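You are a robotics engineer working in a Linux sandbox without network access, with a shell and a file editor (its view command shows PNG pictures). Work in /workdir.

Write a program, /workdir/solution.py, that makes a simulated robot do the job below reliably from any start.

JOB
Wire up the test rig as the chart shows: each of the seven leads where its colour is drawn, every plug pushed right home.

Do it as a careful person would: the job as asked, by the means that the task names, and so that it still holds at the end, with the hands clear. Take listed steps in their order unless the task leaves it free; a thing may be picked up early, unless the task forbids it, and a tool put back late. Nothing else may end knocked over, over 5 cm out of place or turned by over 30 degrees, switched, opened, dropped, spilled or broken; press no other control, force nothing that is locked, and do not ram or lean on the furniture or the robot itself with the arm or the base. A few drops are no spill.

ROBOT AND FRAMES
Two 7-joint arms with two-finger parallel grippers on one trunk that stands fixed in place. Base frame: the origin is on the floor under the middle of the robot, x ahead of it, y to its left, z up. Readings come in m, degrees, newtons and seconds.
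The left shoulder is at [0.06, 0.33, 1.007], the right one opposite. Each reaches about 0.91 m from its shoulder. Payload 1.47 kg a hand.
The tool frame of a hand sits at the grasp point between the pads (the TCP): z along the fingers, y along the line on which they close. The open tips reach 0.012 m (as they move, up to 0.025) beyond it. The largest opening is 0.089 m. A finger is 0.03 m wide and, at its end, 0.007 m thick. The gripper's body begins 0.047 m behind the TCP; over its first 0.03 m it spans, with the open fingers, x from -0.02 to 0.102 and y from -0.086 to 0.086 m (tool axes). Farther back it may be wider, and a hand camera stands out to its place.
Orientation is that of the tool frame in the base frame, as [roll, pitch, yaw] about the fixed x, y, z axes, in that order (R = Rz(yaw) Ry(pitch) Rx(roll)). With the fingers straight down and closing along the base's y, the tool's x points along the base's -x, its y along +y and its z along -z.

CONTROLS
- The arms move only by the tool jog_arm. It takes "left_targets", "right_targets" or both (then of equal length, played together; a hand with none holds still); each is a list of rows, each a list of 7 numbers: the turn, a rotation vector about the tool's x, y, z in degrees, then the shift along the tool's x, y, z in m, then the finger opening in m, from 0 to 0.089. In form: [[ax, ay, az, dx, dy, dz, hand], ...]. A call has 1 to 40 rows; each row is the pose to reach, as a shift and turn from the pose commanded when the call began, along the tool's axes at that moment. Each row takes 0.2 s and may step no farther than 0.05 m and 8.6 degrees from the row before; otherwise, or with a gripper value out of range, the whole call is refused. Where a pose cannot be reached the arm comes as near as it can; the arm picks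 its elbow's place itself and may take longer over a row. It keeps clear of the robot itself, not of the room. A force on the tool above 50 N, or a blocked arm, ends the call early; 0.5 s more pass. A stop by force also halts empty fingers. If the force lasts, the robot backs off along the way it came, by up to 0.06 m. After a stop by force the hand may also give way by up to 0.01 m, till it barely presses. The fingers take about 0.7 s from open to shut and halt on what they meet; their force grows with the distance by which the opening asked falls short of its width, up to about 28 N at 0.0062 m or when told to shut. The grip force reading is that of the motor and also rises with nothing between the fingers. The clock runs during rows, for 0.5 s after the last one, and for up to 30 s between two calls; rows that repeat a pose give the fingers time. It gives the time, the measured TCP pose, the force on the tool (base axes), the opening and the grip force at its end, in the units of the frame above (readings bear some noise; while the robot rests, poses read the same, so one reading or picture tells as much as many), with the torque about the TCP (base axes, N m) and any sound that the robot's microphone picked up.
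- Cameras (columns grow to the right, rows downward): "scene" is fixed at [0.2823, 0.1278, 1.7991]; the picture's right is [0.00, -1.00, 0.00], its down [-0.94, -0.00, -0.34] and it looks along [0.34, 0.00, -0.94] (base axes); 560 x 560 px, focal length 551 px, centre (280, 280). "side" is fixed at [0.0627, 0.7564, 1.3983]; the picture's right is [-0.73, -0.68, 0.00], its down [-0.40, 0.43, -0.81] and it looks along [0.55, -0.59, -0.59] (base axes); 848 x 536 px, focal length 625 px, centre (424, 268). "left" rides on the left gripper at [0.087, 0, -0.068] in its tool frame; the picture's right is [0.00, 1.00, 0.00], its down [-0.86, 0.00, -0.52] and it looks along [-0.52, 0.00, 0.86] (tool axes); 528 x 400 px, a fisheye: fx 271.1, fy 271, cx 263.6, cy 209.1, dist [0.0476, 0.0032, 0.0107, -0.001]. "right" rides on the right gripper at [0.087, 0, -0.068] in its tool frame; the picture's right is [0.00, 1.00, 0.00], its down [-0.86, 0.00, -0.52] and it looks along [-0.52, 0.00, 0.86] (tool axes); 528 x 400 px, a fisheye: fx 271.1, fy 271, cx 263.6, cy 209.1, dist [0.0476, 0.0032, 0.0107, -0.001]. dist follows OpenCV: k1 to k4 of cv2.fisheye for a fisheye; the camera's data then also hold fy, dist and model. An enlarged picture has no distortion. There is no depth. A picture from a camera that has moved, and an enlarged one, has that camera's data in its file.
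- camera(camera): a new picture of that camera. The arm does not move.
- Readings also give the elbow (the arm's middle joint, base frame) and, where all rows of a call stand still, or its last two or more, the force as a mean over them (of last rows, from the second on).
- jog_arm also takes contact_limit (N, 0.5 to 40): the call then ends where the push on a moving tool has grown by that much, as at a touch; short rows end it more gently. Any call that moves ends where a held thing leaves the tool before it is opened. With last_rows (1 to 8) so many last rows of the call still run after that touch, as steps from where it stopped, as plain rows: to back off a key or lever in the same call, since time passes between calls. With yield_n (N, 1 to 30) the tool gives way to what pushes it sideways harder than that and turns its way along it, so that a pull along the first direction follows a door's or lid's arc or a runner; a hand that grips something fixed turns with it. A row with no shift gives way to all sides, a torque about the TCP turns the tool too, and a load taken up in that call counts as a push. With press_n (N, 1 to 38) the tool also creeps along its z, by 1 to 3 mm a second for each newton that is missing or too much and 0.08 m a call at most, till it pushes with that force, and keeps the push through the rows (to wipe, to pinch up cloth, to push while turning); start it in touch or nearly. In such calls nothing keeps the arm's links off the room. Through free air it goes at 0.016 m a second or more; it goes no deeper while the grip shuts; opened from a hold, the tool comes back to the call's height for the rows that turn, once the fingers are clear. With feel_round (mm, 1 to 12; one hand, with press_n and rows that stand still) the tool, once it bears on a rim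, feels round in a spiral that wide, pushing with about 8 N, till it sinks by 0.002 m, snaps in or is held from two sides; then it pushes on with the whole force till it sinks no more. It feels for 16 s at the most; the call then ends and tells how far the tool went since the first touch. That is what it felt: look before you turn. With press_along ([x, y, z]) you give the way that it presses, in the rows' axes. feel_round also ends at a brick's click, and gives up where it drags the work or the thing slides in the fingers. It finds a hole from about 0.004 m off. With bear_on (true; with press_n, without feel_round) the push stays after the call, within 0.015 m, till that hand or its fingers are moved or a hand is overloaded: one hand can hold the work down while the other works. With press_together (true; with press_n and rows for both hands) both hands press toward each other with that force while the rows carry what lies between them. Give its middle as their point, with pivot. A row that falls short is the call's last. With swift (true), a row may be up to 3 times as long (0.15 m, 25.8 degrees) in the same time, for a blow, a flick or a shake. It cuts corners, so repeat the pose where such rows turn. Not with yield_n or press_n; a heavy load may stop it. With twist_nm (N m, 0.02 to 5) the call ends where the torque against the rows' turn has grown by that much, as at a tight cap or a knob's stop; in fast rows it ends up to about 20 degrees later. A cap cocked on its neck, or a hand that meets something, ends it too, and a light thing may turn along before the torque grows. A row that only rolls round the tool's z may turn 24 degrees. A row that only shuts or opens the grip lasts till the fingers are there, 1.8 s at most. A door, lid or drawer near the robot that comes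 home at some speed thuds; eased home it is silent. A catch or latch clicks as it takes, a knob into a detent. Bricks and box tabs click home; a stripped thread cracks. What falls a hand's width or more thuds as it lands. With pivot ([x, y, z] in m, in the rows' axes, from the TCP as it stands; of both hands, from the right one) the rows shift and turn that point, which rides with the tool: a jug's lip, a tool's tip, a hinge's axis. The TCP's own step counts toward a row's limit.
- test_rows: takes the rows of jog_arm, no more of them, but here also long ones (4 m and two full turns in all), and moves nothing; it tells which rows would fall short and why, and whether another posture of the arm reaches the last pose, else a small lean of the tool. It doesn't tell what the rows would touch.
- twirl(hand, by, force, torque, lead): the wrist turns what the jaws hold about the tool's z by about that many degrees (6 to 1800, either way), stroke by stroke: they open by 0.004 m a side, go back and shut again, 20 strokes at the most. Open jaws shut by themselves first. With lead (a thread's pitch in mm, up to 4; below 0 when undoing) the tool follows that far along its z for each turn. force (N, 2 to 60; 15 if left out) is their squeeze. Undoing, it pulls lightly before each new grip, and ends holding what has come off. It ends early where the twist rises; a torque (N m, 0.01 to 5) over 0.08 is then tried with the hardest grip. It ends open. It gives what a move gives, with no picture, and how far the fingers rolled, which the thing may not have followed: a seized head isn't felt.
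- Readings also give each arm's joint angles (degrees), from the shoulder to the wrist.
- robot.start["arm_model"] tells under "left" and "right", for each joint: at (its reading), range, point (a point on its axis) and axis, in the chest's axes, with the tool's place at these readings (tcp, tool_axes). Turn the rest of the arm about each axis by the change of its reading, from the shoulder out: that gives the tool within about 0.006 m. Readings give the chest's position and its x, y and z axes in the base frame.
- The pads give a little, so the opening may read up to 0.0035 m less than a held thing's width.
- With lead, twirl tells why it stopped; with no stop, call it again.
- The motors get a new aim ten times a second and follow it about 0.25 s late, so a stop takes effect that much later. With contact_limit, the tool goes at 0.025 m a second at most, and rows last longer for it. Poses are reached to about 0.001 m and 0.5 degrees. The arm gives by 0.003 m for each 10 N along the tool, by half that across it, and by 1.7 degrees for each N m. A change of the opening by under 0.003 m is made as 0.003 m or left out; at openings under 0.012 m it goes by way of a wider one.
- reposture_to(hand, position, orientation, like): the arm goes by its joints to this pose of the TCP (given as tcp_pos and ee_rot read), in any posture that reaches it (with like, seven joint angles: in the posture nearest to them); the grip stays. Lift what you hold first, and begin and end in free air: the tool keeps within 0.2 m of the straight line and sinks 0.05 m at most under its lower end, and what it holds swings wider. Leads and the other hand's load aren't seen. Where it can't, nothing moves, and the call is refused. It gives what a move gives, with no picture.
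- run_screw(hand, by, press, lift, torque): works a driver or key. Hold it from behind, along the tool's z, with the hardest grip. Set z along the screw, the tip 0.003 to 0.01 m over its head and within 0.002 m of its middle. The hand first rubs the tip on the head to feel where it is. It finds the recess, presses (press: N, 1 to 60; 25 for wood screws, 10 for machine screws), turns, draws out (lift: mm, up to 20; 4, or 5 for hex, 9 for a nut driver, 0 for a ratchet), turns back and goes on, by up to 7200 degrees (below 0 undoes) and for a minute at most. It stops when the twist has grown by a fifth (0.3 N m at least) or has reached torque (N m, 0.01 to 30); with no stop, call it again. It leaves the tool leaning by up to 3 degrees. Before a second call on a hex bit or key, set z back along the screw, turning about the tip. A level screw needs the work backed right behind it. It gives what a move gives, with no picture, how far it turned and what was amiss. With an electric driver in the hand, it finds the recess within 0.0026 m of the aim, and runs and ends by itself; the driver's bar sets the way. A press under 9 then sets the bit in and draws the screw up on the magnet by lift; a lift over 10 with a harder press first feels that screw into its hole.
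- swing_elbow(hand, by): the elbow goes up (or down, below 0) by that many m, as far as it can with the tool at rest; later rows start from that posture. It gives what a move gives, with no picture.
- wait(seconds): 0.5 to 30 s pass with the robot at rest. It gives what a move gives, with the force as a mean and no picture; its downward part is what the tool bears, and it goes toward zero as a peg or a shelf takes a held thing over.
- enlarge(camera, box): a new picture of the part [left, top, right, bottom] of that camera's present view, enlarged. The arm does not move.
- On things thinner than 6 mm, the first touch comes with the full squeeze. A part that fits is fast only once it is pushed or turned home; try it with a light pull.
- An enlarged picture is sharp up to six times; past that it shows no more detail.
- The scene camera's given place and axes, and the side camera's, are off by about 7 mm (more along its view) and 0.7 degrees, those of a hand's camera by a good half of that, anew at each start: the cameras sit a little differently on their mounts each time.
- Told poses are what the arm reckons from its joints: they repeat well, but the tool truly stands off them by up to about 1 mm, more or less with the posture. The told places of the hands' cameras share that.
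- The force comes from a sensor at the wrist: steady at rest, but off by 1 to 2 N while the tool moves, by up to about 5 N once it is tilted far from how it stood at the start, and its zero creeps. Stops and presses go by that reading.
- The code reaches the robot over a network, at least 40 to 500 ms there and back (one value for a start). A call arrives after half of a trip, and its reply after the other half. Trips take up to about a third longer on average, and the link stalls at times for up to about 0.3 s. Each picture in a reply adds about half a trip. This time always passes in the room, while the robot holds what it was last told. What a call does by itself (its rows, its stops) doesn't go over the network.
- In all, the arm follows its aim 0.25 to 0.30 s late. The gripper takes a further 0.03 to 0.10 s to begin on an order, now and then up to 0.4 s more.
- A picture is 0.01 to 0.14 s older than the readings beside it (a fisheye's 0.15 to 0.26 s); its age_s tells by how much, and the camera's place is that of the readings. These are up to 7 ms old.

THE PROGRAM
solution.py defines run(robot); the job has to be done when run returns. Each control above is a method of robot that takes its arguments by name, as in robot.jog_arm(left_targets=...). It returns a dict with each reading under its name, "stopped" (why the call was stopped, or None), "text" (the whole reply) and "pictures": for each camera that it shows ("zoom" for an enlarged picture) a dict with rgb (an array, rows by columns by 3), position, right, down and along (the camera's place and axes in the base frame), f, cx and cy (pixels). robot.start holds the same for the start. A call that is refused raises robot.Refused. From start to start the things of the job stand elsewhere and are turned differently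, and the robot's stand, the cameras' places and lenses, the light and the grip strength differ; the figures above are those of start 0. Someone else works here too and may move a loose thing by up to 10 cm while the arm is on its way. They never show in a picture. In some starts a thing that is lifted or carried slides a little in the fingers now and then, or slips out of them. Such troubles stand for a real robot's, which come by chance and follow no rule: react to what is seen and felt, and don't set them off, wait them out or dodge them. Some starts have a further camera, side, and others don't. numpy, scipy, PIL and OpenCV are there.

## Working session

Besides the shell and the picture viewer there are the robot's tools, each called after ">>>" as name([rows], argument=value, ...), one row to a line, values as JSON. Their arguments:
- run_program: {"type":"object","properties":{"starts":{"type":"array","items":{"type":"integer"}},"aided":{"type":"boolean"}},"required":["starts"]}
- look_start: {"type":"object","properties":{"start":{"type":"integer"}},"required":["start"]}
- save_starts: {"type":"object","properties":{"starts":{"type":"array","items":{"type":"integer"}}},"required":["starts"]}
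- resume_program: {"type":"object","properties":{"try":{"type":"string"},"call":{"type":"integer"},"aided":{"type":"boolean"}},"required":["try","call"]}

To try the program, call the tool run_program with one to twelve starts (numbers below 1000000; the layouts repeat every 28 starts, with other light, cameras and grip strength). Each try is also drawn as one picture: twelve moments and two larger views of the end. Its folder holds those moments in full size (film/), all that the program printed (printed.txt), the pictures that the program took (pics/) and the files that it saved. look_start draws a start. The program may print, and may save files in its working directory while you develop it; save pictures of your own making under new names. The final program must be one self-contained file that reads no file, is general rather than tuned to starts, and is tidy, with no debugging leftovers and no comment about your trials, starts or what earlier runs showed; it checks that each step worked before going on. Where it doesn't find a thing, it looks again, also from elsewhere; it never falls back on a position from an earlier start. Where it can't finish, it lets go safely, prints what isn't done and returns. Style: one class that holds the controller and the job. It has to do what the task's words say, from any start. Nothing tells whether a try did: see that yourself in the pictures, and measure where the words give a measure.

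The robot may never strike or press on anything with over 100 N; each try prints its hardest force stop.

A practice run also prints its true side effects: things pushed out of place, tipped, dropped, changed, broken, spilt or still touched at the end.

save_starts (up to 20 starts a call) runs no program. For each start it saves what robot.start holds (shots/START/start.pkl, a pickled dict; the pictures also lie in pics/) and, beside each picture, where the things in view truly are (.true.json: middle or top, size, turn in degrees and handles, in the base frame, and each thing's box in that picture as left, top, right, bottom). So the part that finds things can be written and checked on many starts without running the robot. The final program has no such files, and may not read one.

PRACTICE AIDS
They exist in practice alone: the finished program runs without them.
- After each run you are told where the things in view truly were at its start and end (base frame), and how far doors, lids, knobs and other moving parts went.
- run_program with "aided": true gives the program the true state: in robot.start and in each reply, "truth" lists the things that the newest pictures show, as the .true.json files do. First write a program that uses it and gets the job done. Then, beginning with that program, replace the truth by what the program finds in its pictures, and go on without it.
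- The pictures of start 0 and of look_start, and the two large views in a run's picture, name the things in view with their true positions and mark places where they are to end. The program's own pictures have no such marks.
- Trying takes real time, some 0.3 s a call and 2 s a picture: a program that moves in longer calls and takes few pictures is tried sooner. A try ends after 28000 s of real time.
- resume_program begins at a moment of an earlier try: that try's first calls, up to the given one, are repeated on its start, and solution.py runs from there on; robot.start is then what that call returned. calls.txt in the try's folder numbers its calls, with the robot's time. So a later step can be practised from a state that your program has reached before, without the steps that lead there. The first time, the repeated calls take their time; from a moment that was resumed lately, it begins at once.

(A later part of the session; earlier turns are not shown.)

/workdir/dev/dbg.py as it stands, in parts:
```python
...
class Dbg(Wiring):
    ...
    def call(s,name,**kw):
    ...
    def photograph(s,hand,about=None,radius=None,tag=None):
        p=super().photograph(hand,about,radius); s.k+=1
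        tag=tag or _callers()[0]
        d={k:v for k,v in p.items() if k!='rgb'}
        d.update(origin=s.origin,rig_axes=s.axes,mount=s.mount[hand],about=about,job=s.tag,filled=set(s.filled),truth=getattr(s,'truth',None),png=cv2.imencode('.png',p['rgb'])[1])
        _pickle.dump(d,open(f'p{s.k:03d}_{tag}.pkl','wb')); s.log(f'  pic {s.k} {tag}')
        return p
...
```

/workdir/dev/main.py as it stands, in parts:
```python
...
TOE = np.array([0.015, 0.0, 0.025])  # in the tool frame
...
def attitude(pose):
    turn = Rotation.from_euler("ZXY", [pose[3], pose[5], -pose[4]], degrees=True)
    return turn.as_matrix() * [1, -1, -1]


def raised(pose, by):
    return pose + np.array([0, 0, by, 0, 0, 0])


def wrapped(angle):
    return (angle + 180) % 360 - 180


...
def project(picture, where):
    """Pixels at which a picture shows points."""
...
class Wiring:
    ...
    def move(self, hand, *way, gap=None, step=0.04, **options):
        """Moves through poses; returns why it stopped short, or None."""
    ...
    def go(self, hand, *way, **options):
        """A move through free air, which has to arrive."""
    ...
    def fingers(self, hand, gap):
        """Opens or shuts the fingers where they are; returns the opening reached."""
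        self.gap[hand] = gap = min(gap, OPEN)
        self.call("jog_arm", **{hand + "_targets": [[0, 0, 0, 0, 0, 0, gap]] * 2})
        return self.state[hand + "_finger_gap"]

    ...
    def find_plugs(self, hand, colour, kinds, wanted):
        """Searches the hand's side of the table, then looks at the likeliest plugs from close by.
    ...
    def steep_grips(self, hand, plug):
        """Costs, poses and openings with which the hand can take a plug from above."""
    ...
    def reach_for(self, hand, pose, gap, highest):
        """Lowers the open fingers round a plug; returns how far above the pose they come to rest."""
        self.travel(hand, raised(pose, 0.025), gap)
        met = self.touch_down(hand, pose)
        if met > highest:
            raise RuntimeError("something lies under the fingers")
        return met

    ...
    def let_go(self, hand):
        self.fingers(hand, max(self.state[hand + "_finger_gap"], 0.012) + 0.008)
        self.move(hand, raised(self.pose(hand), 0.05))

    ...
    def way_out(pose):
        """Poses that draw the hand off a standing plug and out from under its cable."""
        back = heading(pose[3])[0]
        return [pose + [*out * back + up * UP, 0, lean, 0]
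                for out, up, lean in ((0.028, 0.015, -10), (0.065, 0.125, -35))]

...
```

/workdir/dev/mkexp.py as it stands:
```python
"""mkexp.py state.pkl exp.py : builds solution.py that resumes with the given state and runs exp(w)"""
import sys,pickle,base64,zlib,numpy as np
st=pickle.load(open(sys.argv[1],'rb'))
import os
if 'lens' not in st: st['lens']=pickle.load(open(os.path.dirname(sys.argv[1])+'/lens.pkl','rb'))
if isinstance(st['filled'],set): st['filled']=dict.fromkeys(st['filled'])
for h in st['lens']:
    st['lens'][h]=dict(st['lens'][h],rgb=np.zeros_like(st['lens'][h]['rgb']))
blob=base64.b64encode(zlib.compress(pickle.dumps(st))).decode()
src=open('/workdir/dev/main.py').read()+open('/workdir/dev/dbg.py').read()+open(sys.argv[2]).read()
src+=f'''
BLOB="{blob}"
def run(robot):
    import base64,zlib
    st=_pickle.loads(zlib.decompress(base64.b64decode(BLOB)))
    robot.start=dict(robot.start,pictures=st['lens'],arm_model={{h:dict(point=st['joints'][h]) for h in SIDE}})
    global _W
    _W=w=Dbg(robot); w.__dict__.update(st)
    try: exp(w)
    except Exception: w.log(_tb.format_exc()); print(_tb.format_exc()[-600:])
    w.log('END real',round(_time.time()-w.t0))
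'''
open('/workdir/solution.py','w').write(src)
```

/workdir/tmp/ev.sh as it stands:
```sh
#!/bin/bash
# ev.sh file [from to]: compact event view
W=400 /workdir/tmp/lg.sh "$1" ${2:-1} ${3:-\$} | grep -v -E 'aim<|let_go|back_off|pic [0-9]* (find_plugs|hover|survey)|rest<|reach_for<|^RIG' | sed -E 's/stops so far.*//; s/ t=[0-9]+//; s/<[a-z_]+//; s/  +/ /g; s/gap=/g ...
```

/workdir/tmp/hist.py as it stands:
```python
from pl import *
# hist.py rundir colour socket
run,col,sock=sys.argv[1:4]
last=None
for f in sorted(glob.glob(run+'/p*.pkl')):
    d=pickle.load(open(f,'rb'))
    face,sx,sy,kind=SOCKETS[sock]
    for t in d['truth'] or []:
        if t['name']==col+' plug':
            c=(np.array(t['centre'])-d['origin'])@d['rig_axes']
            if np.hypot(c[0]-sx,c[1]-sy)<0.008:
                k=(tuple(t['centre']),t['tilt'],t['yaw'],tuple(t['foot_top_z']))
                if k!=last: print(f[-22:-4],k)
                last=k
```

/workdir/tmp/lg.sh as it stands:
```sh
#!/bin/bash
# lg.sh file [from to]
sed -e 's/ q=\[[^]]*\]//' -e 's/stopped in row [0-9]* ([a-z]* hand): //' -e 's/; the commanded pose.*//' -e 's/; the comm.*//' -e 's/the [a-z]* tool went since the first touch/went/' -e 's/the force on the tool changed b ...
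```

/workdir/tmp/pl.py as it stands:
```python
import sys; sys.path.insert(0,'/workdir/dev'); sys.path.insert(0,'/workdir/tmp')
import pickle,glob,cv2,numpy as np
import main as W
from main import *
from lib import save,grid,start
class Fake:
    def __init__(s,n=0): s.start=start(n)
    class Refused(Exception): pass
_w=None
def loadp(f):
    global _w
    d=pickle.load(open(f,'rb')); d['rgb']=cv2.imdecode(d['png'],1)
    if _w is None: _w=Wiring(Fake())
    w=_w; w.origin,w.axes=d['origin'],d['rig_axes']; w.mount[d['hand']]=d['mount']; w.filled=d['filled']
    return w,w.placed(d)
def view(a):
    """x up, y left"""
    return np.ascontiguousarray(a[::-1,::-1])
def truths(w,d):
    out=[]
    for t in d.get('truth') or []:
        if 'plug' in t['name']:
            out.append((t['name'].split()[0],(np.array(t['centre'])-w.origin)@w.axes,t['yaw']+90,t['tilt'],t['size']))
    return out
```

View /workdir/tmp/m.png

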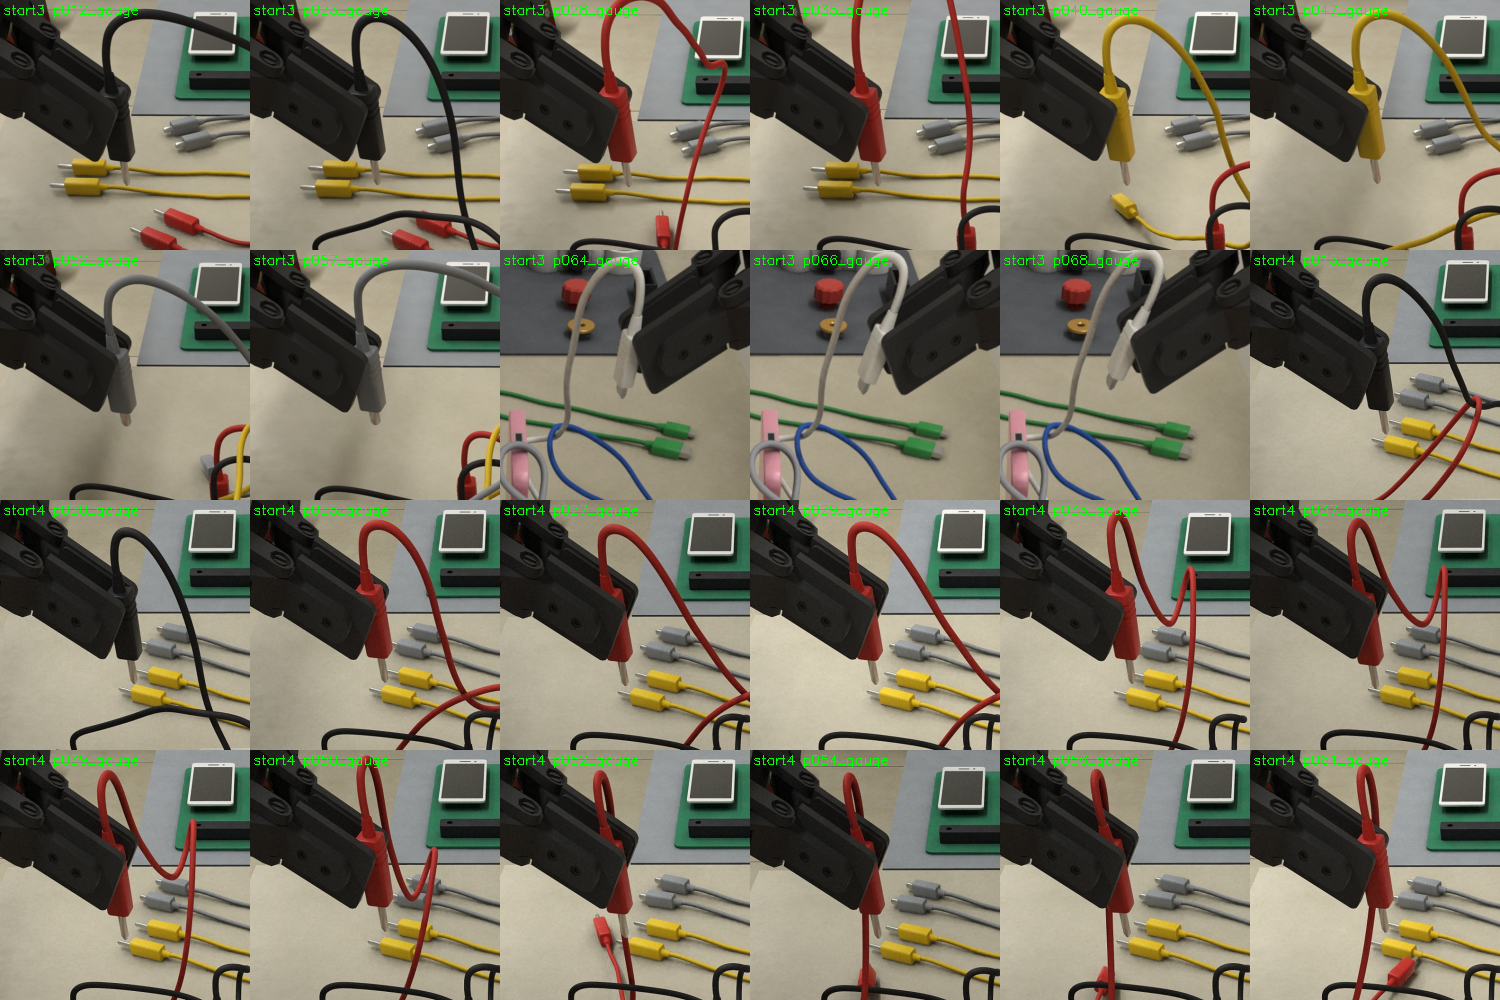

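```bash
cd /workdir && grep -n -E '^  (11[3-9]|12[0-6]) ' runs/023_start5/log.txt | sed -E 's/q=\[[^]]*\]//; s/ t=[0-9]+//' | cut -c1-330; echo; cat runs/024_start5/log.txt | sed -E 's/q=\[[^]]*\]//; s/ t=[0-9]+//' | cut -c1-150 | head -50; cat dev/x5.py
```

```text
116:  114 push_in<deliver l [105.6 45.8 144.6 | -0 59.8 0] F=[0.2, 0.1, -0.8] gap=12.0 
117:  115 push_in<deliver l [107.0 46.1 120.6 | -0 60.0 -0] F=[-0.3, 0.3, -0.4] gap=12.0 
118:  116 press<push_in l [104.8 47.1 101.2 | 0 61.7 -0] F=[-0.1, -0.1, 0.3] gap=12.0  the left tool went since the first touch: [-0.002, 0.0005, -0.0134] stopped in row 3 (left hand): it sank and bears again, or is held from two sides; the commanded pose is now the measured one
119:  117 press<push_in l [104.9 47.2 100.6 | 0 64.2 -1] F=[-3.0, 1.7, 26.5] gap=12.0 
120:  118 press<push_in l [104.8 47.3 101.0 | 0 64.3 -1] F=[-1.0, 0.1, 1.7] gap=12.0  stopped in row 3 (left hand): the force on the tool changed by as much as was asked; the commanded pose now lies on the row's line, as far along as the tool got
121:  119 fingers<push_in l [106.0 47.8 100.2 | 0 64.4 -1] F=[-0.1, 0.1, -0.5] gap=16.1 
122:  120 push_in<deliver l [110.7 46.6 103.7 | -0 60.0 0] F=[-0.2, 0.1, -0.6] gap=16.1 
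123:  121 press<push_in l [110.6 47.4 103.0 | 0 62.4 -1] F=[-1.3, 0.7, 27.3] gap=12.0 
124:  122 press<push_in l [110.9 47.6 102.6 | 0 62.5 -1] F=[-1.0, 0.9, 2.0] gap=12.0  heard: snap stopped in row 3 (left hand): the force on the tool changed by as much as was asked; the commanded pose now lies on the row's line, as far along as the tool got
125:  123 fingers<push_in l [110.9 47.7 101.6 | 0 62.6 -1] F=[0.1, 0.1, -0.4] gap=16.1 
126:  124 push_in<deliver l [112.0 47.4 102.4 | -0 59.7 -0] F=[-0.2, 0.3, -0.7] gap=16.1 
127:  125 press<push_in l [111.1 47.4 102.4 | 0 61.3 -1] F=[-1.1, 0.5, 17.1] gap=12.0 
128:  126 press<push_in l [111.1 47.4 102.7 | 0 61.3 -1] F=[-0.9, 0.1, 0.9] gap=12.0  stopped in row 2 (left hand): the force on the tool changed by as much as was asked; the commanded pose now lies on the row's line, as far along as the tool got

  99 exp<run l [104.6 46.3 114.8 | -0 60.0 -0] F=[-0.1, 0.0, -0.5] gap=12.0 
  100 exp<run l [104.8 46.4 112.9 | -0 60.0 -0] F=[-0.1, 0.3, -0.4] gap=12.0 
     T [0.0, -0.05, -0.02] 
  101 exp<run l [105.2 47.0 110.9 | -0 60.1 -0] F=[0.1, 0.5, 1.4] gap=12.0 
     T [-0.02, -0.06, -0.02] 
  102 exp<run l [105.4 46.8 110.3 | -0 60.2 -0] F=[-0.6, 0.3, 2.8] gap=12.0 
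     T [0.02, -0.08, 0.02] 
  103 exp<run l [105.2 46.9 109.5 | -0 60.3 -0] F=[-1.6, 0.4, 5.0] gap=12.0 
     T [0.04, -0.05, 0.05] 
  104 exp<run l [105.3 46.9 106.2 | -0 60.2 -0] F=[-0.5, 0.1, 2.2] gap=12.0 
     T [-0.01, -0.11, -0.01] 
  105 exp<run l [105.4 46.8 105.2 | -0 60.3 -0] F=[-1.5, 0.5, 4.0] gap=12.0 
     T [-0.01, -0.1, -0.02] 
  106 exp<run l [105.1 47.0 104.6 | 0 60.4 -0] F=[-3.0, 1.1, 6.6] gap=12.0 
     T [-0.01, -0.1, -0.04] 
  107 exp<run l [105.2 47.0 104.1 | 0 60.5 -0] F=[-4.2, 1.4, 9.1] gap=12.0 
     T [0.02, -0.1, 0.0] 
  108 exp<run l [105.1 47.0 103.8 | 0 60.6 -0] F=[-5.2, 1.7, 10.9] gap=12.0 
     T [0.05, -0.12, 0.02] ([0.667, 0.128, 0.834], 0, [0.81, 0.858])
  110 exp<run l [105.0 46.8 103.1 | 0 60.7 -0] F=[-5.9, 2.0, 12.9] gap=12.0 
     T [0.05, -0.12, 0.02] ([0.667, 0.128, 0.833], 0, [0.809, 0.857])
  112 exp<run l [105.3 46.8 102.7 | 0 60.9 -0] F=[-6.7, 2.5, 15.0] gap=12.0 
     T [0.06, -0.18, 0.01] ([0.667, 0.128, 0.833], 0, [0.809, 0.857])
  114 exp<run l [105.8 47.1 101.2 | 0 60.9 -0] F=[-6.5, 2.6, 15.0] gap=12.0 
     T [0.03, -0.13, 0.04] ([0.667, 0.128, 0.831], 1, [0.807, 0.855])
  116 exp<run l [105.9 47.1 101.1 | 0 61.2 -0] F=[-7.4, 3.3, 17.9] gap=12.0 
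     T [0.06, -0.23, 0.07] ([0.667, 0.128, 0.831], 1, [0.807, 0.855])
  118 exp<run l [106.2 47.2 100.4 | 0 61.3 -0] F=[-8.7, 3.7, 19.7] gap=12.0 
     T [0.08, -0.28, 0.06] ([0.667, 0.128, 0.831], 1, [0.807, 0.855])
  120 exp<run l [106.8 47.3 100.2 | 0 61.6 -1] F=[-9.1, 4.3, 22.0] gap=12.0  heard: snap
     T [0.0, -0.39, 0.08] ([0.668, 0.128, 0.831], 2, [0.807, 0.855])
  122 exp<run l [107.2 47.3 100.1 | 0 61.9 -1] F=[-9.6, 4.7, 24.5] gap=12.0 
     T [0.03, -0.48, 0.08] ([0.668, 0.128, 0.831], 3, [0.807, 0.855])
  124 exp<run l [107.6 47.6 99.6 | 0 62.2 -1] F=[-9.9, 4.4, 26.9] gap=12.0 
     T [0.01, -0.53, 0.03] ([0.668, 0.128, 0.831], 3, [0.807, 0.855])
  126 exp<run l [108.1 47.5 99.2 | 0 62.4 -1] F=[-9.7, 4.5, 28.2] gap=12.0 
     T [0.08, -0.6, 0.08] ([0.668, 0.128, 0.831], 4, [0.806, 0.855])
END real 64
def exp(w):
    h='left'; w.yaw[h]=0; w.gap[h]=0; S='jig -'
    log=w.log; w.log=lambda *a:None
    def truth():
        w.call('camera',camera=h); P=w.pose(h)
        for t in w.truth or []:
            c=(np.array(t['centre'])-w.origin)@w.axes if 'plug' in t['name'] else 9
            if np.linalg.norm(c-P[:3])<0.035: return f"rel {np.round((c-P[:3])*1e3,1)} tilt {t['tilt']}"
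    mouth=w.socket_pose(h,S,0.028,0.0)
    tipt=attitude(mouth).T@[-0.006,0,-0.044]
    def trial(dl,dx,pv,**kw):
        m=mouth.copy(); m[4]+=dl; m[:3]=w.sockets[S]+[dx,0,0]-attitude(m)@tipt
        w.go(h,raised(m,0.006)); t0=truth()
        if pv is not None: kw['pivot']=(TOE+tipt*pv).tolist()
        r=w.call('jog_arm',left_targets=[[0]*7]*3,press_along=(-attitude(w.pose(h))[2]).tolist(),**kw)
        p=w.pose(h); F=w.state[h+'_wrist_force']
        log(dl,dx,pv,{k:v for k,v in kw.items() if k!='pivot'},'|',t0,'-> z',round(p[2]*1e3,1),'x',round(p[0]*1e3,1),'lean',round(p[4],1),F,'SNAP' if 'snap' in r['text'] else '',(r['stopped'] or '')[:20],truth())
        w.move(h,raised(p,0.03),step=0.004)
    for dl,dx,pv in ((0,0,1),(0,0,None),(-3,0,None),(0,0.003,1),(0,-0.003,1),(0,0.003,None),(0,-0.003,None),(-6,0,1),(6,0,1),(-6,0,None),(6,0,None)):
        trial(dl,dx,pv,press_n=24,feel_round=5)
    w.log=log
```

```bash
cd /workdir && sed -n '113,118p' runs/023_start5/calls.txt | cut -c1-160; ls runs/023_start5/state_00* runs/023_start5/state_01[0-3]*; python tmp/hist.py runs/023_start5 red 'supply +' | head; python tmp/hist.py runs/023_start5 black 'supply -' | head; python tmp/hist.py runs/023_start5 yellow 'meter COM' | head -5;  python tmp/hist.py runs/023_start5 grey 'supply 12V' | head -5; python tmp/hist.py runs/023_start4 red 'supply +' | head
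```

```text
113 196.3 s enlarge
114 199.1 s jog_arm
115 200.7 s jog_arm
116 204.5 s jog_arm
117 206.9 s jog_arm
118 208.3 s jog_arm
runs/023_start5/state_0030.pkl
runs/023_start5/state_0054.pkl
runs/023_start5/state_0069.pkl
runs/023_start5/state_0098.pkl
runs/023_start5/state_0128.pkl
t5/p025_find_plugs ((0.667, 0.129, 0.832), 1, -89.0, (0.808, 0.856))
t5/p028_find_plugs ((0.667, 0.129, 0.832), 1, -88.0, (0.808, 0.856))
t5/p046_find_plugs ((0.667, 0.129, 0.832), 1, -87.0, (0.808, 0.856))
t5/p068_find_plugs ((0.667, 0.129, 0.832), 1, -86.0, (0.808, 0.856))
_start5/p084_gauge ((0.667, 0.128, 0.832), 1, -86.0, (0.808, 0.856))
t5/p020_find_plugs ((0.667, 0.093, 0.829), 1, -90.0, (0.805, 0.853))
t5/p046_find_plugs ((0.667, 0.093, 0.829), 0, -90.0, (0.805, 0.853))
t5/p054_find_plugs ((0.667, 0.093, 0.829), 1, -89.0, (0.805, 0.853))
t5/p056_find_plugs ((0.667, 0.094, 0.829), 1, -89.0, (0.805, 0.853))
t5/p058_find_plugs ((0.667, 0.093, 0.829), 1, -89.0, (0.805, 0.853))
_start5/p064_gauge ((0.667, 0.093, 0.829), 0, -86.0, (0.805, 0.853))
t5/p072_find_plugs ((0.667, 0.094, 0.829), 1, -85.0, (0.805, 0.853))
_start5/p074_gauge ((0.667, 0.093, 0.829), 1, -85.0, (0.805, 0.853))
_start5/p084_gauge ((0.667, 0.093, 0.829), 0, -84.0, (0.805, 0.853))
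t5/p046_find_plugs ((0.667, -0.031, 0.803), 1, -180.0, (0.779, 0.827))
t5/p054_find_plugs ((0.667, -0.031, 0.803), 0, -179.0, (0.779, 0.827))
t5/p051_find_plugs ((0.667, 0.058, 0.83), 1, -89.0, (0.811, 0.849))
t5/p056_find_plugs ((0.667, 0.058, 0.83), 0, -89.0, (0.811, 0.849))
t5/p066_find_plugs ((0.667, 0.058, 0.83), 0, -90.0, (0.811, 0.849))
t5/p080_find_plugs ((0.667, 0.058, 0.83), 0, -89.0, (0.811, 0.849))
t4/p063_find_plugs ((0.567, 0.228, 0.831), 1, -91.0, (0.807, 0.856))
```

```bash
cd /workdir && cat > dev/x7.py <<'EOF'
def exp(w):
    h='left'; w.yaw[h]=0; S='supply +'
    log=w.log; w.log=lambda *a:None
    pose=w.filled[S]; place=w.sockets[S]
    def truth():
        w.call('camera',camera=h); P=w.pose(h)
        for t in w.truth or []:
            c=(np.array(t['centre'])-w.origin)@w.axes if 'plug' in t['name'] else 9
            if np.linalg.norm(c-P[:3])<0.035: return f"z {t['centre'][2]} tilt {t['tilt']}"
    near,far=w.way_out(pose)
    w.go(h,near,pose,step=0.02)
    def wr():
        return np.array(w.state[h+'_wrist_force'])@w.axes,np.array(w.state[h+'_wrist_torque'])@w.axes
    w.call('wait',seconds=0.5); F0,T0=wr()
    w.fingers(h,0)
    def step(shift,turn=(0,0,0),tr=False):
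        p=w.pose(h); A=attitude(p)
        r=w.call('jog_arm',left_targets=[[*(np.array(turn)@A),*(np.array(shift)*1e-3@A),0]]*3,pivot=(TOE+(place-p[:3])@A).tolist())
        p=w.pose(h); F,T=wr(); F=F-F0; T=T-T0; M=T+np.cross(p[:3]-attitude(p)@TOE-place,F)
        log(np.round(shift,1),np.round(turn,1),'->',np.round(p[:3]*1e3,1),np.round(p[3:],1),'F',np.round(F,1),'M',np.round(M,2),[l for l in r['text'].split('\n') if 'heard' in l],truth() if tr else '')
        return F,M
    step((0,0,0),tr=True)
    for s,t in (((2,0,0),(0,0,0)),((-2,0,0),(0,0,0)),((0,2,0),(0,0,0)),((0,-2,0),(0,0,0)),((0,0,0),(0,1,0)),((0,0,0),(0,-1,0)),((0,0,0),(1,0,0)),((0,0,0),(-1,0,0))):
        F,M=step(s,t)
    for target in (4,8,12,16,20,24,26,26,26,0,0,-4,-6,-8,-10,-12,-14,-14):
        dz=(F[2]-target)*0.5
        F,M=step((F[0]*0.4+0.3*dz,F[1]*0.4,dz),(M[0]*2,M[1]*2,0),tr=True)
    w.log=log
EOF
python dev/mkexp.py runs/023_start5/state_0128.pkl dev/x7.py
```

```text
(no output)
```

>>> resume_program(try="023_start5", call=128, aided=true)

```text
start 5: the program ran to its end; ended at 280 s after 49 calls; force stops 0; side effects: tr red lead b is still touched; picture: runs/025_start5/film.png
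truly, at the start (base frame, m): black lead middle [0.708, 0.189, 0.753]; black plug middle [0.58, 0.203, 0.756], turned -89.0 degrees; black plug middle [0.58, 0.169, 0.756], turned -89.0 degrees; red lead middle [0.625, 0.293, 0.753]; red plug middle [0.497, 0.3, 0.756], turned -84.0 degrees; red plug middle [0.501, 0.266, 0.756], turned -84.0 degrees; yellow lead middle [0.707, 0.308, 0.753]; yellow plug middle [0.581, 0.338, 0.756], turned -95.0 degrees; yellow plug middle [0.578, 0.304, 0.756], turned -95.0 degrees; grey lead middle [0.71, 0.433, 0.753]; grey plug middle [0.584, 0.429, 0.756], turned -80.0 degrees; grey plug middle [0.59, 0.395, 0.756], turned -80.0 degrees; white lead middle [0.713, -0.193, 0.756]; white plug middle [0.587, -0.196, 0.754], turned -60.0 degrees; white plug middle [0.603, -0.226, 0.754], turned -60.0 degrees; blue lead middle [0.664, -0.255, 0.752]
truly, at the end (base frame, m): black lead middle [0.667, 0.115, 0.846]; black plug middle [0.567, 0.125, 0.795], turned -90.0 degrees; black plug middle [0.667, 0.093, 0.829], turned -90.0 degrees; red lead middle [0.673, 0.189, 0.804]; red plug middle [0.523, 0.286, 0.756], turned -172.0 degrees; red plug middle [0.672, 0.129, 0.86], turned -90.0 degrees; yellow lead middle [0.707, 0.308, 0.753]; yellow plug middle [0.581, 0.338, 0.756], turned -95.0 degrees; yellow plug middle [0.578, 0.303, 0.756], turned -95.0 degrees; grey lead middle [0.71, 0.433, 0.753]; grey plug middle [0.584, 0.429, 0.756], turned -80.0 degrees; grey plug middle [0.59, 0.395, 0.756], turned -80.0 degrees; white lead middle [0.713, -0.193, 0.756]; white plug middle [0.587, -0.196, 0.754], turned -60.0 degrees; white plug middle [0.603, -0.226, 0.754], turned -60.0 degrees; blue lead middle [0.664, -0.255,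 0.752]
```

```bash
cd /workdir && cat runs/025_start5/log.txt | tr -s ' ' | cut -c1-170
```

```text
[0 0 0] [0 0 0] -> [110.9 47.2 101.9] [-0. 60. -0.1] F [-0.1 -2.5 0.1] M [-0.04 -0. -0. ] [] z 0.832 tilt 1
[2 0 0] [0 0 0] -> [111.1 47.2 101.9] [-0. 59.7 -0.2] F [-3.7 -1.9 1.4] M [-0.06 -0.02 -0.02] [] 
[-2 0 0] [0 0 0] -> [111. 47.3 101.9] [ 0.1 60. -0.1] F [-1.8 -1.9 1.7] M [-0.05 -0.03 0.01] [] 
[0 2 0] [0 0 0] -> [111. 47.4 101.9] [-0.2 60. -0.3] F [-0.1 -3.7 0. ] M [-0.1 -0. -0.05] [] 
[ 0 -2 0] [0 0 0] -> [111.1 47.2 101.9] [ 0. 59.7 0.1] F [ 0.4 -2.5 -0.2] M [-0.06 -0.04 0.01] [] 
[0 0 0] [0 1 0] -> [111.3 47.2 101.9] [-0.2 59.1 0.1] F [ 0.2 -2.7 -0.1] M [-0.06 -0.04 0.02] [] 
[0 0 0] [ 0 -1 0] -> [110.9 47.3 102. ] [ 0.1 59.8 0. ] F [-1. -2.8 0.3] M [-0.04 -0.04 -0.02] [] 
[0 0 0] [1 0 0] -> [110.9 46.5 102.1] [-0.1 59.9 0.9] F [-1.1 -2.6 1.6] M [-0.05 -0. -0.01] [] 
[0 0 0] [-1 0 0] -> [110.7 47. 102.2] [-0.3 60.1 0.1] F [-0.8 -3.1 1.4] M [-0.05 0.01 -0.01] [] 
[-0.7 -1.2 -1.3] [-0.1 0. 0. ] -> [110.6 47.2 102.3] [ 0. 60.2 -0. ] F [-0.8 -2.3 3. ] M [-0.04 -0.01 0. ] [] z 0.832 tilt 1
[-1.1 -0.9 -2.5] [-0.1 -0. 0. ] -> [110.5 47.2 102.3] [ 0.2 60.4 0. ] F [-1.9 -0.7 6.1] M [-0.02 -0.01 0. ] [] z 0.832 tilt 1
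[-1.6 -0.3 -3. ] [-0. -0. 0.] -> [110.2 47.2 102.2] [ 0.3 60.9 -0. ] F [-0.2 -0.7 8.7] M [-0.03 -0.02 -0.01] [] z 0.832 tilt 1
[-1.2 -0.3 -3.6] [-0.1 -0. 0. ] -> [109.9 47.2 102.1] [ 0.4 61.3 -0.1] F [-1.1 0. 14.3] M [-0.01 0.04 0.01] [] z 0.832 tilt 2
[-1.3 0. -2.9] [-0. 0.1 0. ] -> [109.7 47.1 101.8] [ 0.5 61.6 -0.2] F [-0.2 0.5 16.8] M [-0.01 0.08 0. ] [] z 0.832 tilt 2
[-1.2 0.2 -3.6] [-0. 0.2 0. ] -> [109.7 47.2 101.6] [ 0.2 61.8 -0.3] F [-0.1 0.1 20.4] M [0.01 0.06 0.03] [] z 0.831 tilt 2
[-0.9 0. -2.8] [0. 0.1 0. ] -> [109.5 47.2 101.4] [ 0.4 62.1 -0.4] F [-1. 1. 24.6] M [0.01 0.11 0. ] [] z 0.831 tilt 2
[-0.6 0.4 -0.7] [0. 0.2 0. ] -> [109.8 47.3 101.4] [ 0.2 61.6 -0.6] F [ 1. -0. 23.8] M [-0. 0.04 0.01] [] z 0.831 tilt 2
[ 0.1 -0. -1.1] [-0. 0.1 0. ] -> [109.8 47.4 101.4] [ 0.2 61.6 -0.7] F [-0.3 -0.1 25.7] M [0.04 0.07 0.05] [] z 0.831 tilt 2
[ 3.7 -0. 12.8] [0.1 0.1 0. ] -> [110.9 47.3 101.2] [ 0.3 60.3 -0.3] F [ 2. -0.7 9.4] M [-0. -0.04 0. ] [] z 0.831 tilt 1
[ 2.2 -0.3 4.7] [-0. -0.1 0. ] -> [111. 47.1 101.7] [ 0.3 59.7 -0.2] F [ 1.4 -0.6 4.4] M [-0.05 -0.05 -0.03] [] z 0.832 tilt 0
[ 1.8 -0.2 4.2] [-0.1 -0.1 0. ] -> [111.3 46.9 101.7] [ 0.3 59.3 0.1] F [2. 1.8 0.6] M [-0.03 -0.01 -0.02] [] z 0.832 tilt 0
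[1.8 0.7 3.3] [-0.1 -0. 0. ] -> [111.6 46.9 102.6] [ 0.1 59.1 -0.1] F [-1.9 0.6 -5.6] M [-0.02 0.01 -0.03] [] z 0.836 tilt 1
[-0.4 0.2 1.2] [-0. 0. 0.] -> [111.6 47.1 105.6] [ 0. 59.2 -0.1] F [-3.5 0.8 -2.2] M [-0.03 0.03 -0.06] [] z 0.836 tilt 1
[-0.2 0.3 3.9] [-0.1 0.1 0. ] -> [111.7 47.3 111.7] [ 0.1 59. -0.2] F [-4.3 1.2 0.6] M [-0.02 0.01 -0.01] ['heard: pop'] z 0.842 tilt 1
[0.2 0.5 6.3] [-0. 0. 0.] -> [112.1 47.7 115.9] [ 0.2 59.2 -0.2] F [ 0.2 -0.2 -0.1] M [0.02 0.04 0.02] [] z 0.847 tilt 1
[ 2.2 -0.1 7. ] [0. 0.1 0. ] -> [114.5 47.7 123.5] [ 0.2 59.3 -0.2] F [ 0. 0.1 -0.1] M [-0.01 -0.01 -0.01] [] z 0.854 tilt 1
[2.1 0. 7. ] [-0. -0. 0.] -> [116.6 48. 129.7] [ 0.2 59.2 -0.2] F [ 0.2 0.1 -0.3] M [-0.03 0.01 -0.02] [] z 0.86 tilt 1
END real 106
```

```bash
cd /workdir && cat > dev/x8.py <<'EOF'
def exp(w):
    h='left'; w.yaw[h]=0; S='supply +'; w.yaw['right']=90
    pose=w.filled[S]; place=w.sockets[S]
    ims=[]
    ims.append(w.photograph('right',place+[0,0,0.015],0.05)['rgb'])
    ims.append(w.photograph('left',place+[0,0,0.015],0.05)['rgb'])
    near,far=w.way_out(pose)
    w.go(h,near,pose,step=0.02)
    w.fingers(h,0)
    ims.append(w.photograph('right',place+[0,0,0.015],0.05)['rgb'])
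    w.call('jog_arm',left_targets=[[0]*7]*8,press_n=24,press_along=(np.array([-0.3,0,-1])@attitude(pose)).tolist())
    ims.append(w.photograph('right',place+[0,0,0.015],0.05)['rgb'])
    ims.append(w.photograph('left',place+[0,0,0.015],0.05)['rgb'])
    try:
        cam=w.robot.camera(camera='side')['pictures']['side']; cam['axes']=np.array([cam['right'],cam['down'],cam['along']])
        u,v=project(cam,w.origin+w.axes@place).astype(int).tolist()
        ims.append(w.robot.enlarge(camera='side',box=[u-45,v-55,u+45,v+35])['pictures']['zoom']['rgb'])
    except Exception as e: ims.append(ims[0]*0)
    ims=[cv2.resize(i,(480,480)) for i in ims]
    cv2.imwrite('o.png',np.vstack([np.hstack(ims[:3]),np.hstack(ims[3:])])[...,::-1])
EOF
python dev/mkexp.py runs/023_start5/state_0128.pkl dev/x8.py
```

```text
(no output)
```

>>> resume_program(try="023_start5", call=128, aided=true)

```text
start 5: the program ran to its end; ended at 237 s after 10 calls; force stops 0; side effects: tr red lead b is still touched; picture: runs/026_start5/film.png
truly, at the start (base frame, m): black lead middle [0.708, 0.189, 0.753]; black plug middle [0.58, 0.203, 0.756], turned -89.0 degrees; black plug middle [0.58, 0.169, 0.756], turned -89.0 degrees; red lead middle [0.625, 0.293, 0.753]; red plug middle [0.497, 0.3, 0.756], turned -84.0 degrees; red plug middle [0.501, 0.266, 0.756], turned -84.0 degrees; yellow lead middle [0.707, 0.308, 0.753]; yellow plug middle [0.581, 0.338, 0.756], turned -95.0 degrees; yellow plug middle [0.578, 0.304, 0.756], turned -95.0 degrees; grey lead middle [0.71, 0.433, 0.753]; grey plug middle [0.584, 0.429, 0.756], turned -80.0 degrees; grey plug middle [0.59, 0.395, 0.756], turned -80.0 degrees; white lead middle [0.713, -0.193, 0.756]; white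 plug middle [0.587, -0.196, 0.754], turned -60.0 degrees; white plug middle [0.603, -0.226, 0.754], turned -60.0 degrees; blue lead middle [0.664, -0.255, 0.752]
truly, at the end (base frame, m): black lead middle [0.668, 0.115, 0.843]; black plug middle [0.567, 0.125, 0.795], turned -90.0 degrees; black plug middle [0.667, 0.093, 0.829], turned -90.0 degrees; red lead middle [0.674, 0.191, 0.797]; red plug middle [0.523, 0.286, 0.756], turned 127.0 degrees; red plug middle [0.666, 0.128, 0.831], turned -90.0 degrees; yellow lead middle [0.707, 0.308, 0.753]; yellow plug middle [0.581, 0.338, 0.756], turned -95.0 degrees; yellow plug middle [0.578, 0.303, 0.756], turned -95.0 degrees; grey lead middle [0.71, 0.433, 0.753]; grey plug middle [0.584, 0.429, 0.756], turned -80.0 degrees; grey plug middle [0.59, 0.395, 0.756], turned -80.0 degrees; white lead middle [0.713, -0.193, 0.756]; white plug middle [0.587, -0.196, 0.754], turned -60.0 degrees; white plug middle [0.603, -0.226, 0.754], turned -60.0 degrees; blue lead middle [0.664, -0.255, 0.752]
```

View /workdir/runs/026_start5/o.png

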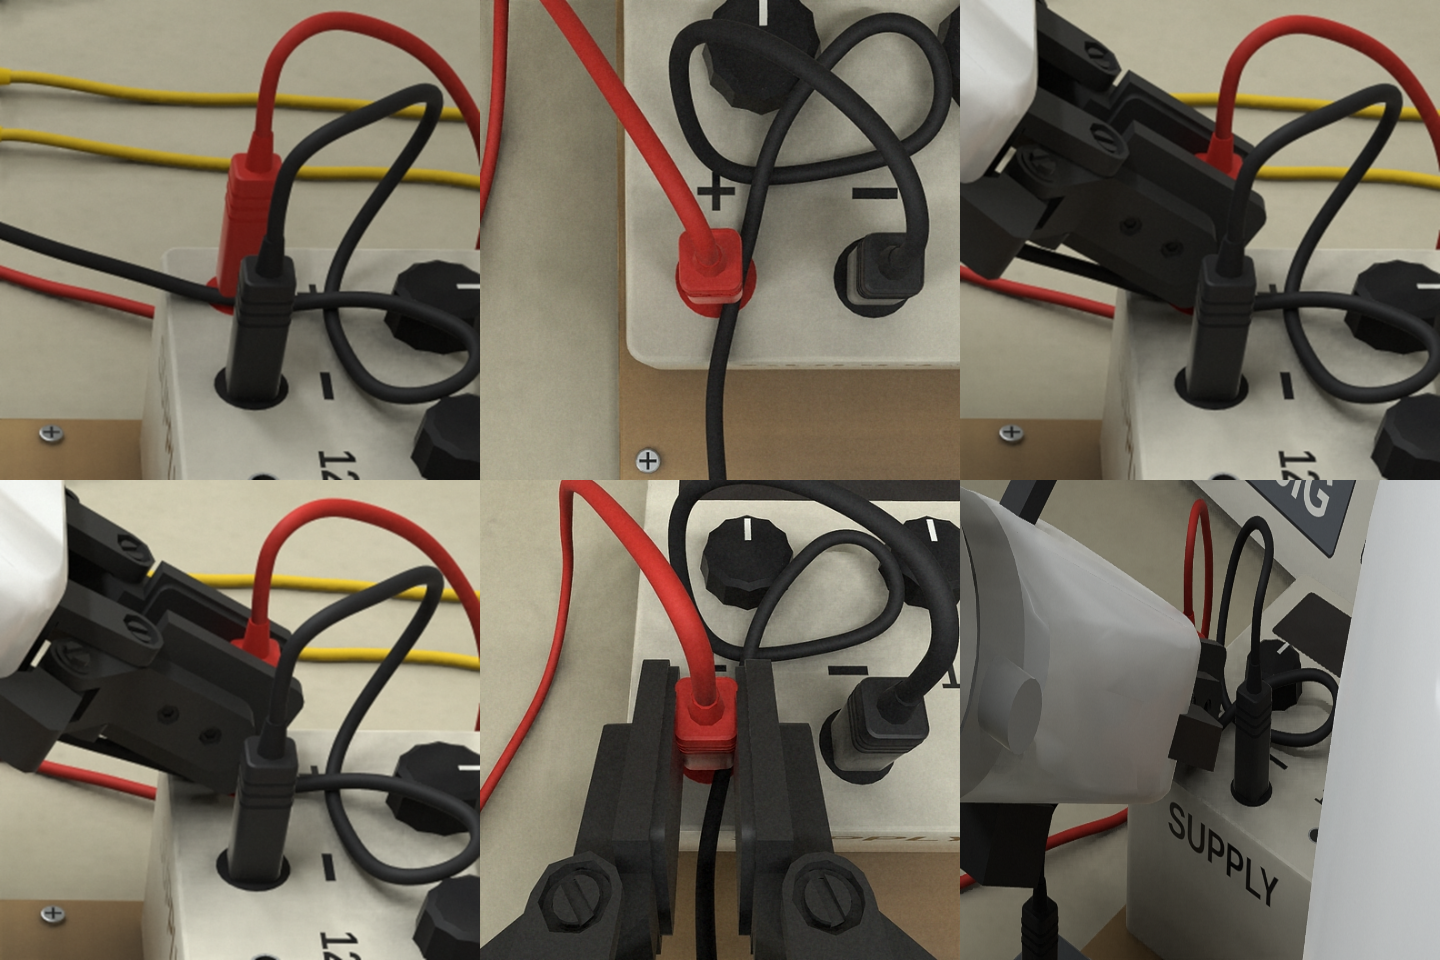

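```bash
cd /workdir && for f in runs/0{1,2}*/log.txt; do n=$(grep -c -i -E 'left the tool|leaves the|slip|thud' $f); [ $n -gt 0 ] && echo $f $n $(grep -c '^>> take' $f); done; grep -i -n -E 'left the tool|leaves the|slip|thud' runs/021_start2/log.txt | sed -E 's/q=\[[^]]*\]//' | cut -c1-260 | head -12; grep -E '^(==|END)' runs/021_start2/log.txt | head -20
```

```text
runs/015_start0/log.txt 2 0
runs/015_start1/log.txt 2 0
runs/015_start2/log.txt 1 0
runs/021_start2/log.txt 2 21
runs/023_start5/log.txt 1 22
306:  291 t=665 back_off<take l [60.0 -72.6 72.3 | 0 58.9 0] F=[-0.2, -0.8, -1.7] gap=18.9  stopped in row 3 (left hand): the held thing left the tool; the commanded pose is now the measured one
307:!! red to meter A: the left hand did not arrive (stopped in row 3 (left hand): the held thing left the tool; the commanded pose is now the measured one)
== black jig - call 31 real 49
== black supply - call 149 real 473
== red supply + call 257 real 781
== red meter A call 273 real 824
== yellow jig + call 293 real 913
== yellow meter COM call 390 real 1286
END real 1509
```

```bash
cd /workdir && grep -i -n -E 'left the tool|leaves the|slip|thud' runs/015_start*/log.txt runs/023_start5/log.txt | sed -E 's/q=\[[^]]*\]//' | cut -c1-240 | head; grep -E '^!!' runs/021_start2/log.txt | cut -c1-150; W=120 tmp/ev.sh runs/021_start2/log.txt | grep -v 'cannot follow' | grep -E 'take|shift|push_in|deliver' | head -50
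```

```text
runs/015_start0/log.txt:741:  673 t=1488 press<press r [-22.6 -192.5 62.6 | -0 33.2 -0] F=[-0.2, -1.6, 1.0] gap=0.0  the right tool went since the first touch: [-0.0018, 0.0004, -0.0057] stopped in row 3 (right hand): the held thing left th
runs/015_start0/log.txt:931:  849 t=1918 close_on<close_on r [-58.9 -292.8 2.3 | -30 -57.3 0] F=[0.5, 2.1, 0.5] gap=0.0  stops so far: 1, the hardest at 62 N stopped in row 10 (right hand): the held thing left the tool; the commanded pose i
runs/015_start1/log.txt:750:  718 t=1396 fingers<let_go r [-38.6 -438.4 237.7 | 15 -56.8 0] F=[1.4, 0.5, -0.7] gap=21.2  heard: thud stops so far: 1, the hardest at 50 N
runs/015_start1/log.txt:800:  766 t=1512 aim<find_plugs r [75.0 -424.7 209.8 | -10 -17.9 0] F=[0.8, 0.4, -0.1] gap=88.8  heard: thud stops so far: 1, the hardest at 50 N
runs/015_start2/log.txt:522:  471 t=975 close_on<close_on r [-92.7 -369.9 0.6 | -30 -57.1 0] F=[-1.3, 0.4, 0.6] gap=17.2  stopped in row 8 (right hand): the held thing left the tool; the commanded pose is now the measured one
runs/023_start5/log.txt:484:  444 t=812 fingers<let_go l [2.7 80.7 172.1 | -41 -1.4 0] F=[0.0, -0.2, -0.4] gap=19.9  heard: thud
!! black to jig -: the plug did not go in
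!! black to jig -: the plug did not go in
!! black to jig -: the plug did not go in
!! black to supply -: the plug did not go in
!! black to supply -: the plug did not go in
!! red to meter A: the left hand did not arrive (stopped in row 3 (left hand): the held thing left the tool; the commanded pose is now the measured on
!! yellow to jig +: the plug did not go in
!! yellow to meter COM: the plug did not go in
>> take banana [ 34. 103. 0.] 16
>> shift banana [ 34. 103. 0.] 16
 42 shift l [-33.4 233.6 13.3 | 16 -8.2 -0] F=[0.2,0.1,-0.2] g12.0
>> take banana [-45. 231. 0.] 12
 56 take l [5.4 43.6 111.8 | 0 60.1 -0] F=[0.2,-0.7,-1.4] g12.0
 58 push_in l [6.2 43.6 93.7 | 0 60.1 -0] F=[0.1,-0.8,-1.5] g12.0
 60 push_in l [2.8 43.9 93.8 | 0 62.0 -0] F=[0.4,-0.7,-1.5] g12.0
 61 push_in l [5.5 43.2 94.2 | -0 60.1 0] F=[0.2,-0.8,-1.5] g12.0
 63 push_in l [3.1 43.5 93.7 | -0 61.6 -0] F=[0.2,-0.8,-1.8] g12.0
 64 take l [-33.2 234.0 15.5 | 12 -29.9 -0] F=[1.4,0.0,0.0] g12.0
>> take banana [-44. 231. 0.] 0
 78 take l [4.8 43.2 111.2 | 0 60.4 -0] F=[0.0,-0.4,-1.7] g12.0
 80 push_in l [5.7 43.5 94.3 | -0 59.9 0] F=[0.2,-0.7,-1.9] g12.0
 82 push_in l [1.8 43.1 93.1 | 0 61.7 -0] F=[0.4,-0.7,-1.9] g12.0
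 83 push_in l [6.1 43.3 94.8 | -0 60.1 0] F=[-0.2,-0.9,-1.7] g12.0
 85 push_in l [1.4 44.3 92.9 | -0 62.0 -1] F=[0.3,-0.7,-1.8] g12.0
 86 take l [-31.8 230.1 15.5 | 0 -29.9 -0] F=[1.1,0.1,-0.1] g12.0
>> shift banana [-44. 231. 0.] 356
 100 shift l [-47.3 259.3 12.5 | -4 -7.9 0] F=[0.3,-0.1,-0.2] g12.0
>> take banana [-76. 264. 0.] 336
 136 take l [5.6 43.5 110.7 | 0 60.1 0] F=[-0.1,-0.9,-1.7] g12.0
 138 push_in l [5.7 43.0 94.3 | 0 60.1 0] F=[0.1,-1.1,-1.7] g12.0
 142 push_in l [4.9 44.8 72.6 | 0 60.6 -0] F=[13.1,-2.8,-5.6] g12.0
 143 push_in l [-0.5 44.0 94.4 | 0 59.4 0] F=[-0.1,-0.7,-1.3] g12.0
 145 push_in l [0.2 31.8 90.7 | -2 59.0 0] F=[0.2,-1.0,-1.5] g12.4
 146 take l [-64.7 259.5 14.9 | -24 -29.8 0] F=[0.7,1.0,-0.4] g12.0
>> take banana [-75. 265. 0.] 336
 160 take l [106.0 11.5 145.8 | 0 60.3 -0] F=[-0.1,-0.8,-1.8] g12.0
 162 push_in l [106.2 11.1 127.3 | 0 60.0 0] F=[-0.1,-1.0,-1.5] g12.0
 164 push_in l [102.2 12.0 127.4 | 0 61.9 -0] F=[0.1,-0.9,-1.7] g12.0
 165 push_in l [106.1 10.3 127.8 | -0 60.1 0] F=[0.0,-0.7,-1.8] g12.0
 167 push_in l [101.5 12.3 127.0 | -0 62.3 -1] F=[-0.2,-0.8,-1.8] g12.0
 168 take l [-64.6 259.7 15.9 | -24 -29.9 -0] F=[0.6,0.8,-0.6] g12.0
>> take banana [-73. 262. 0.] 328
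 182 take l [106.1 10.3 144.7 | -0 59.8 -0] F=[-0.3,-0.6,-1.5] g12.0
 184 push_in l [106.9 12.0 127.8 | 0 60.4 0] F=[-0.1,-1.0,-1.6] g12.0
 186 push_in l [102.5 11.2 127.1 | 0 62.2 -0] F=[-0.1,-0.7,-1.4] g12.0
 187 push_in l [106.9 11.2 128.1 | 0 59.7 -0] F=[0.1,-0.9,-1.3] g12.0
 189 push_in l [101.7 11.3 127.3 | -0 62.1 -0] F=[-0.1,-0.7,-1.7] g12.0
 190 take l [-62.2 256.9 15.2 | -32 -30.1 0] F=[0.8,1.0,-0.2] g12.0
>> shift banana [-73. 262. 0.] 328
 204 shift l [-64.5 223.0 12.7 | -32 -7.8 0] F=[-0.1,0.3,-0.1] g12.0
>> shift banana [-74. 227. 0.] 332
 218 shift l [-33.6 208.9 12.6 | -28 -8.2 -0] F=[0.2,0.1,-0.1] g12.0
>> take banana [-46. 196. 0.] 340
>> shift banana [-46. 196. 0.] 340
 254 shift l [-48.4 226.1 16.8 | -20 -8.3 -20] F=[0.9,-0.9,-0.2] g13.7
>> take banana [-75. 154. 0.] 348
 268 take l [107.3 46.7 145.1 | 0 60.0 0] F=[-0.2,-0.6,-1.7] g12.0
 270 push_in l [105.9 46.4 127.4 | 0 59.9 0] F=[0.0,-0.5,-1.5] g12.0
```

```bash
cd /workdir && ls runs/023_start3/state_0[23]*; grep -A8 '^== white jig' runs/023_start3/log.txt | grep -E 'detect|RIG' | cut -c1-200; grep RIG runs/023_start3/log.txt | cut -c1-60; cat > dev/x9.py <<'EOF'
def exp(w):
    log=w.log; w.log=lambda *a:None
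    h='right'; o='left'; ims=[]
    def truth(col):
        w.call('camera',camera=o); out=[]
        for t in w.truth or []:
            if t['name']==col+' plug': out.append(f"{np.round((np.array(t['centre'])-w.origin)@w.axes*1e3)} tilt {t['tilt']} yaw {t['yaw']} {np.round(np.array(t['size'])*1e3)}")
        return out
    for col in ('green','blue','white'):
        wide,plugs=w.find_plugs(h,col,{'A','C'},'C')
        plug=plugs[0]; log(col,plug['kind'],plug['place'],plug['yaw'])
        grips=w.steep_grips(h,plug)
        _,grip,gap=grips[0]; log('grip',grip,gap)
        w.reach_for(h,grip,gap,0.006); log('gap',w.fingers(h,0))
        flip=abs(wrapped(grip[3]-plug['yaw']))>90
        high=np.array([0.42-w.origin[0],-0.33,0.46,180 if flip else 0,grip[4],0])
        w.go(h,raised(grip,0.1),step=0.02)
        mid=high.copy(); mid[2]=0.3
        w.move(h,mid,step=0.02); w.move(h,high,step=0.01)
        log('pose',w.pose(h),w.state[h+'_wrist_force'])
        for i in range(5):
            log(round(w.state['clock'],1),truth(col)); w.call('wait',seconds=0.5 if i<3 else 4)
        about=high[:3]+[0.03,0,-0.33]
        ims.append(w.photograph(o,about,0.12)['rgb']); ims.append(w.photograph(o)['rgb'])
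        w.move(h,raised(high,-0.1),high+[0.05,-0.12,-0.4,0,0,0],step=0.02); w.let_go(h)
    ims=[cv2.resize(i,(400,400)) for i in ims]
    cv2.imwrite('o.png',np.vstack([np.hstack(ims[::2]),np.hstack(ims[1::2])])[...,::-1])
EOF
python dev/mkexp.py runs/023_start3/state_0301.pkl dev/x9.py
```

```text
runs/023_start3/state_0208.pkl
runs/023_start3/state_0223.pkl
runs/023_start3/state_0246.pkl
runs/023_start3/state_0270.pkl
runs/023_start3/state_0301.pkl
runs/023_start3/state_0316.pkl
runs/023_start3/state_0365.pkl
runs/023_start3/state_0381.pkl
runs/023_start3/state_0396.pkl
  detect (14,-333,0 30 Ae 1.00) (10,-296,0 190 C 0.78) (-7,-313,0 310 Ce 0.48)
  detect (15,-333,0 28 C 1.07) (9,-298,0 188 C 0.82) (71,-276,0 192 Ce 0.52) (33,-285,0 208 Ce 0.49) (43,-316,0 212 Ce 0.48)
RIG [0.4664 0.0827 0.7498] -0.07698783550506985 {'left': arr
```

>>> resume_program(try="023_start3", call=301, aided=true)

```text
start 3: the program ran to its end; ended at 687 s after 81 calls; force stops 0; side effects: none; picture: runs/027_start3/film.png
truly, at the start (base frame, m): black lead middle [0.647, 0.22, 0.753]; black plug middle [0.518, 0.205, 0.756], turned -76.0 degrees; black plug middle [0.527, 0.172, 0.756], turned -76.0 degrees; red lead middle [0.627, 0.261, 0.753]; red plug middle [0.518, 0.29, 0.756], turned -122.0 degrees; red plug middle [0.5, 0.261, 0.756], turned -122.0 degrees; yellow lead middle [0.546, 0.354, 0.753]; yellow plug middle [0.419, 0.377, 0.756], turned -93.0 degrees; yellow plug middle [0.418, 0.343, 0.756], turned -93.0 degrees; grey lead middle [0.635, 0.481, 0.753]; grey plug middle [0.51, 0.455, 0.756], turned -64.0 degrees; grey plug middle [0.525, 0.425, 0.756], turned -64.0 degrees; white lead middle [0.592, -0.204, 0.752]; white plug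 middle [0.466, -0.22, 0.754], turned -62.0 degrees; white plug middle [0.482, -0.25, 0.754], turned -62.0 degrees; blue lead middle [0.455, -0.228, 0.757]
truly, at the end (base frame, m): black lead middle [0.565, 0.097, 0.843]; black plug middle [0.467, 0.125, 0.795], turned -90.0 degrees; black plug middle [0.567, 0.093, 0.829], turned 0.0 degrees; red lead middle [0.633, 0.062, 0.862]; red plug middle [0.567, 0.007, 0.803], turned -90.0 degrees; red plug middle [0.567, 0.128, 0.829], turned -91.0 degrees; yellow lead middle [0.562, 0.068, 0.865]; yellow plug middle [0.567, -0.031, 0.803], turned -90.0 degrees; yellow plug middle [0.467, 0.082, 0.795], turned -90.0 degrees; grey lead middle [0.544, -0.033, 0.877]; grey plug middle [0.443, -0.04, 0.794], turned 179.0 degrees; grey plug middle [0.567, 0.058, 0.83], turned -89.0 degrees; white lead middle [0.552, -0.379, 0.757]; white plug middle [0.479, -0.257, 0.755], turned -130.0 degrees; white plug middle [0.42, -0.38, 0.756], turned -96.0 degrees; blue lead middle [0.522, -0.411, 0.756]
```

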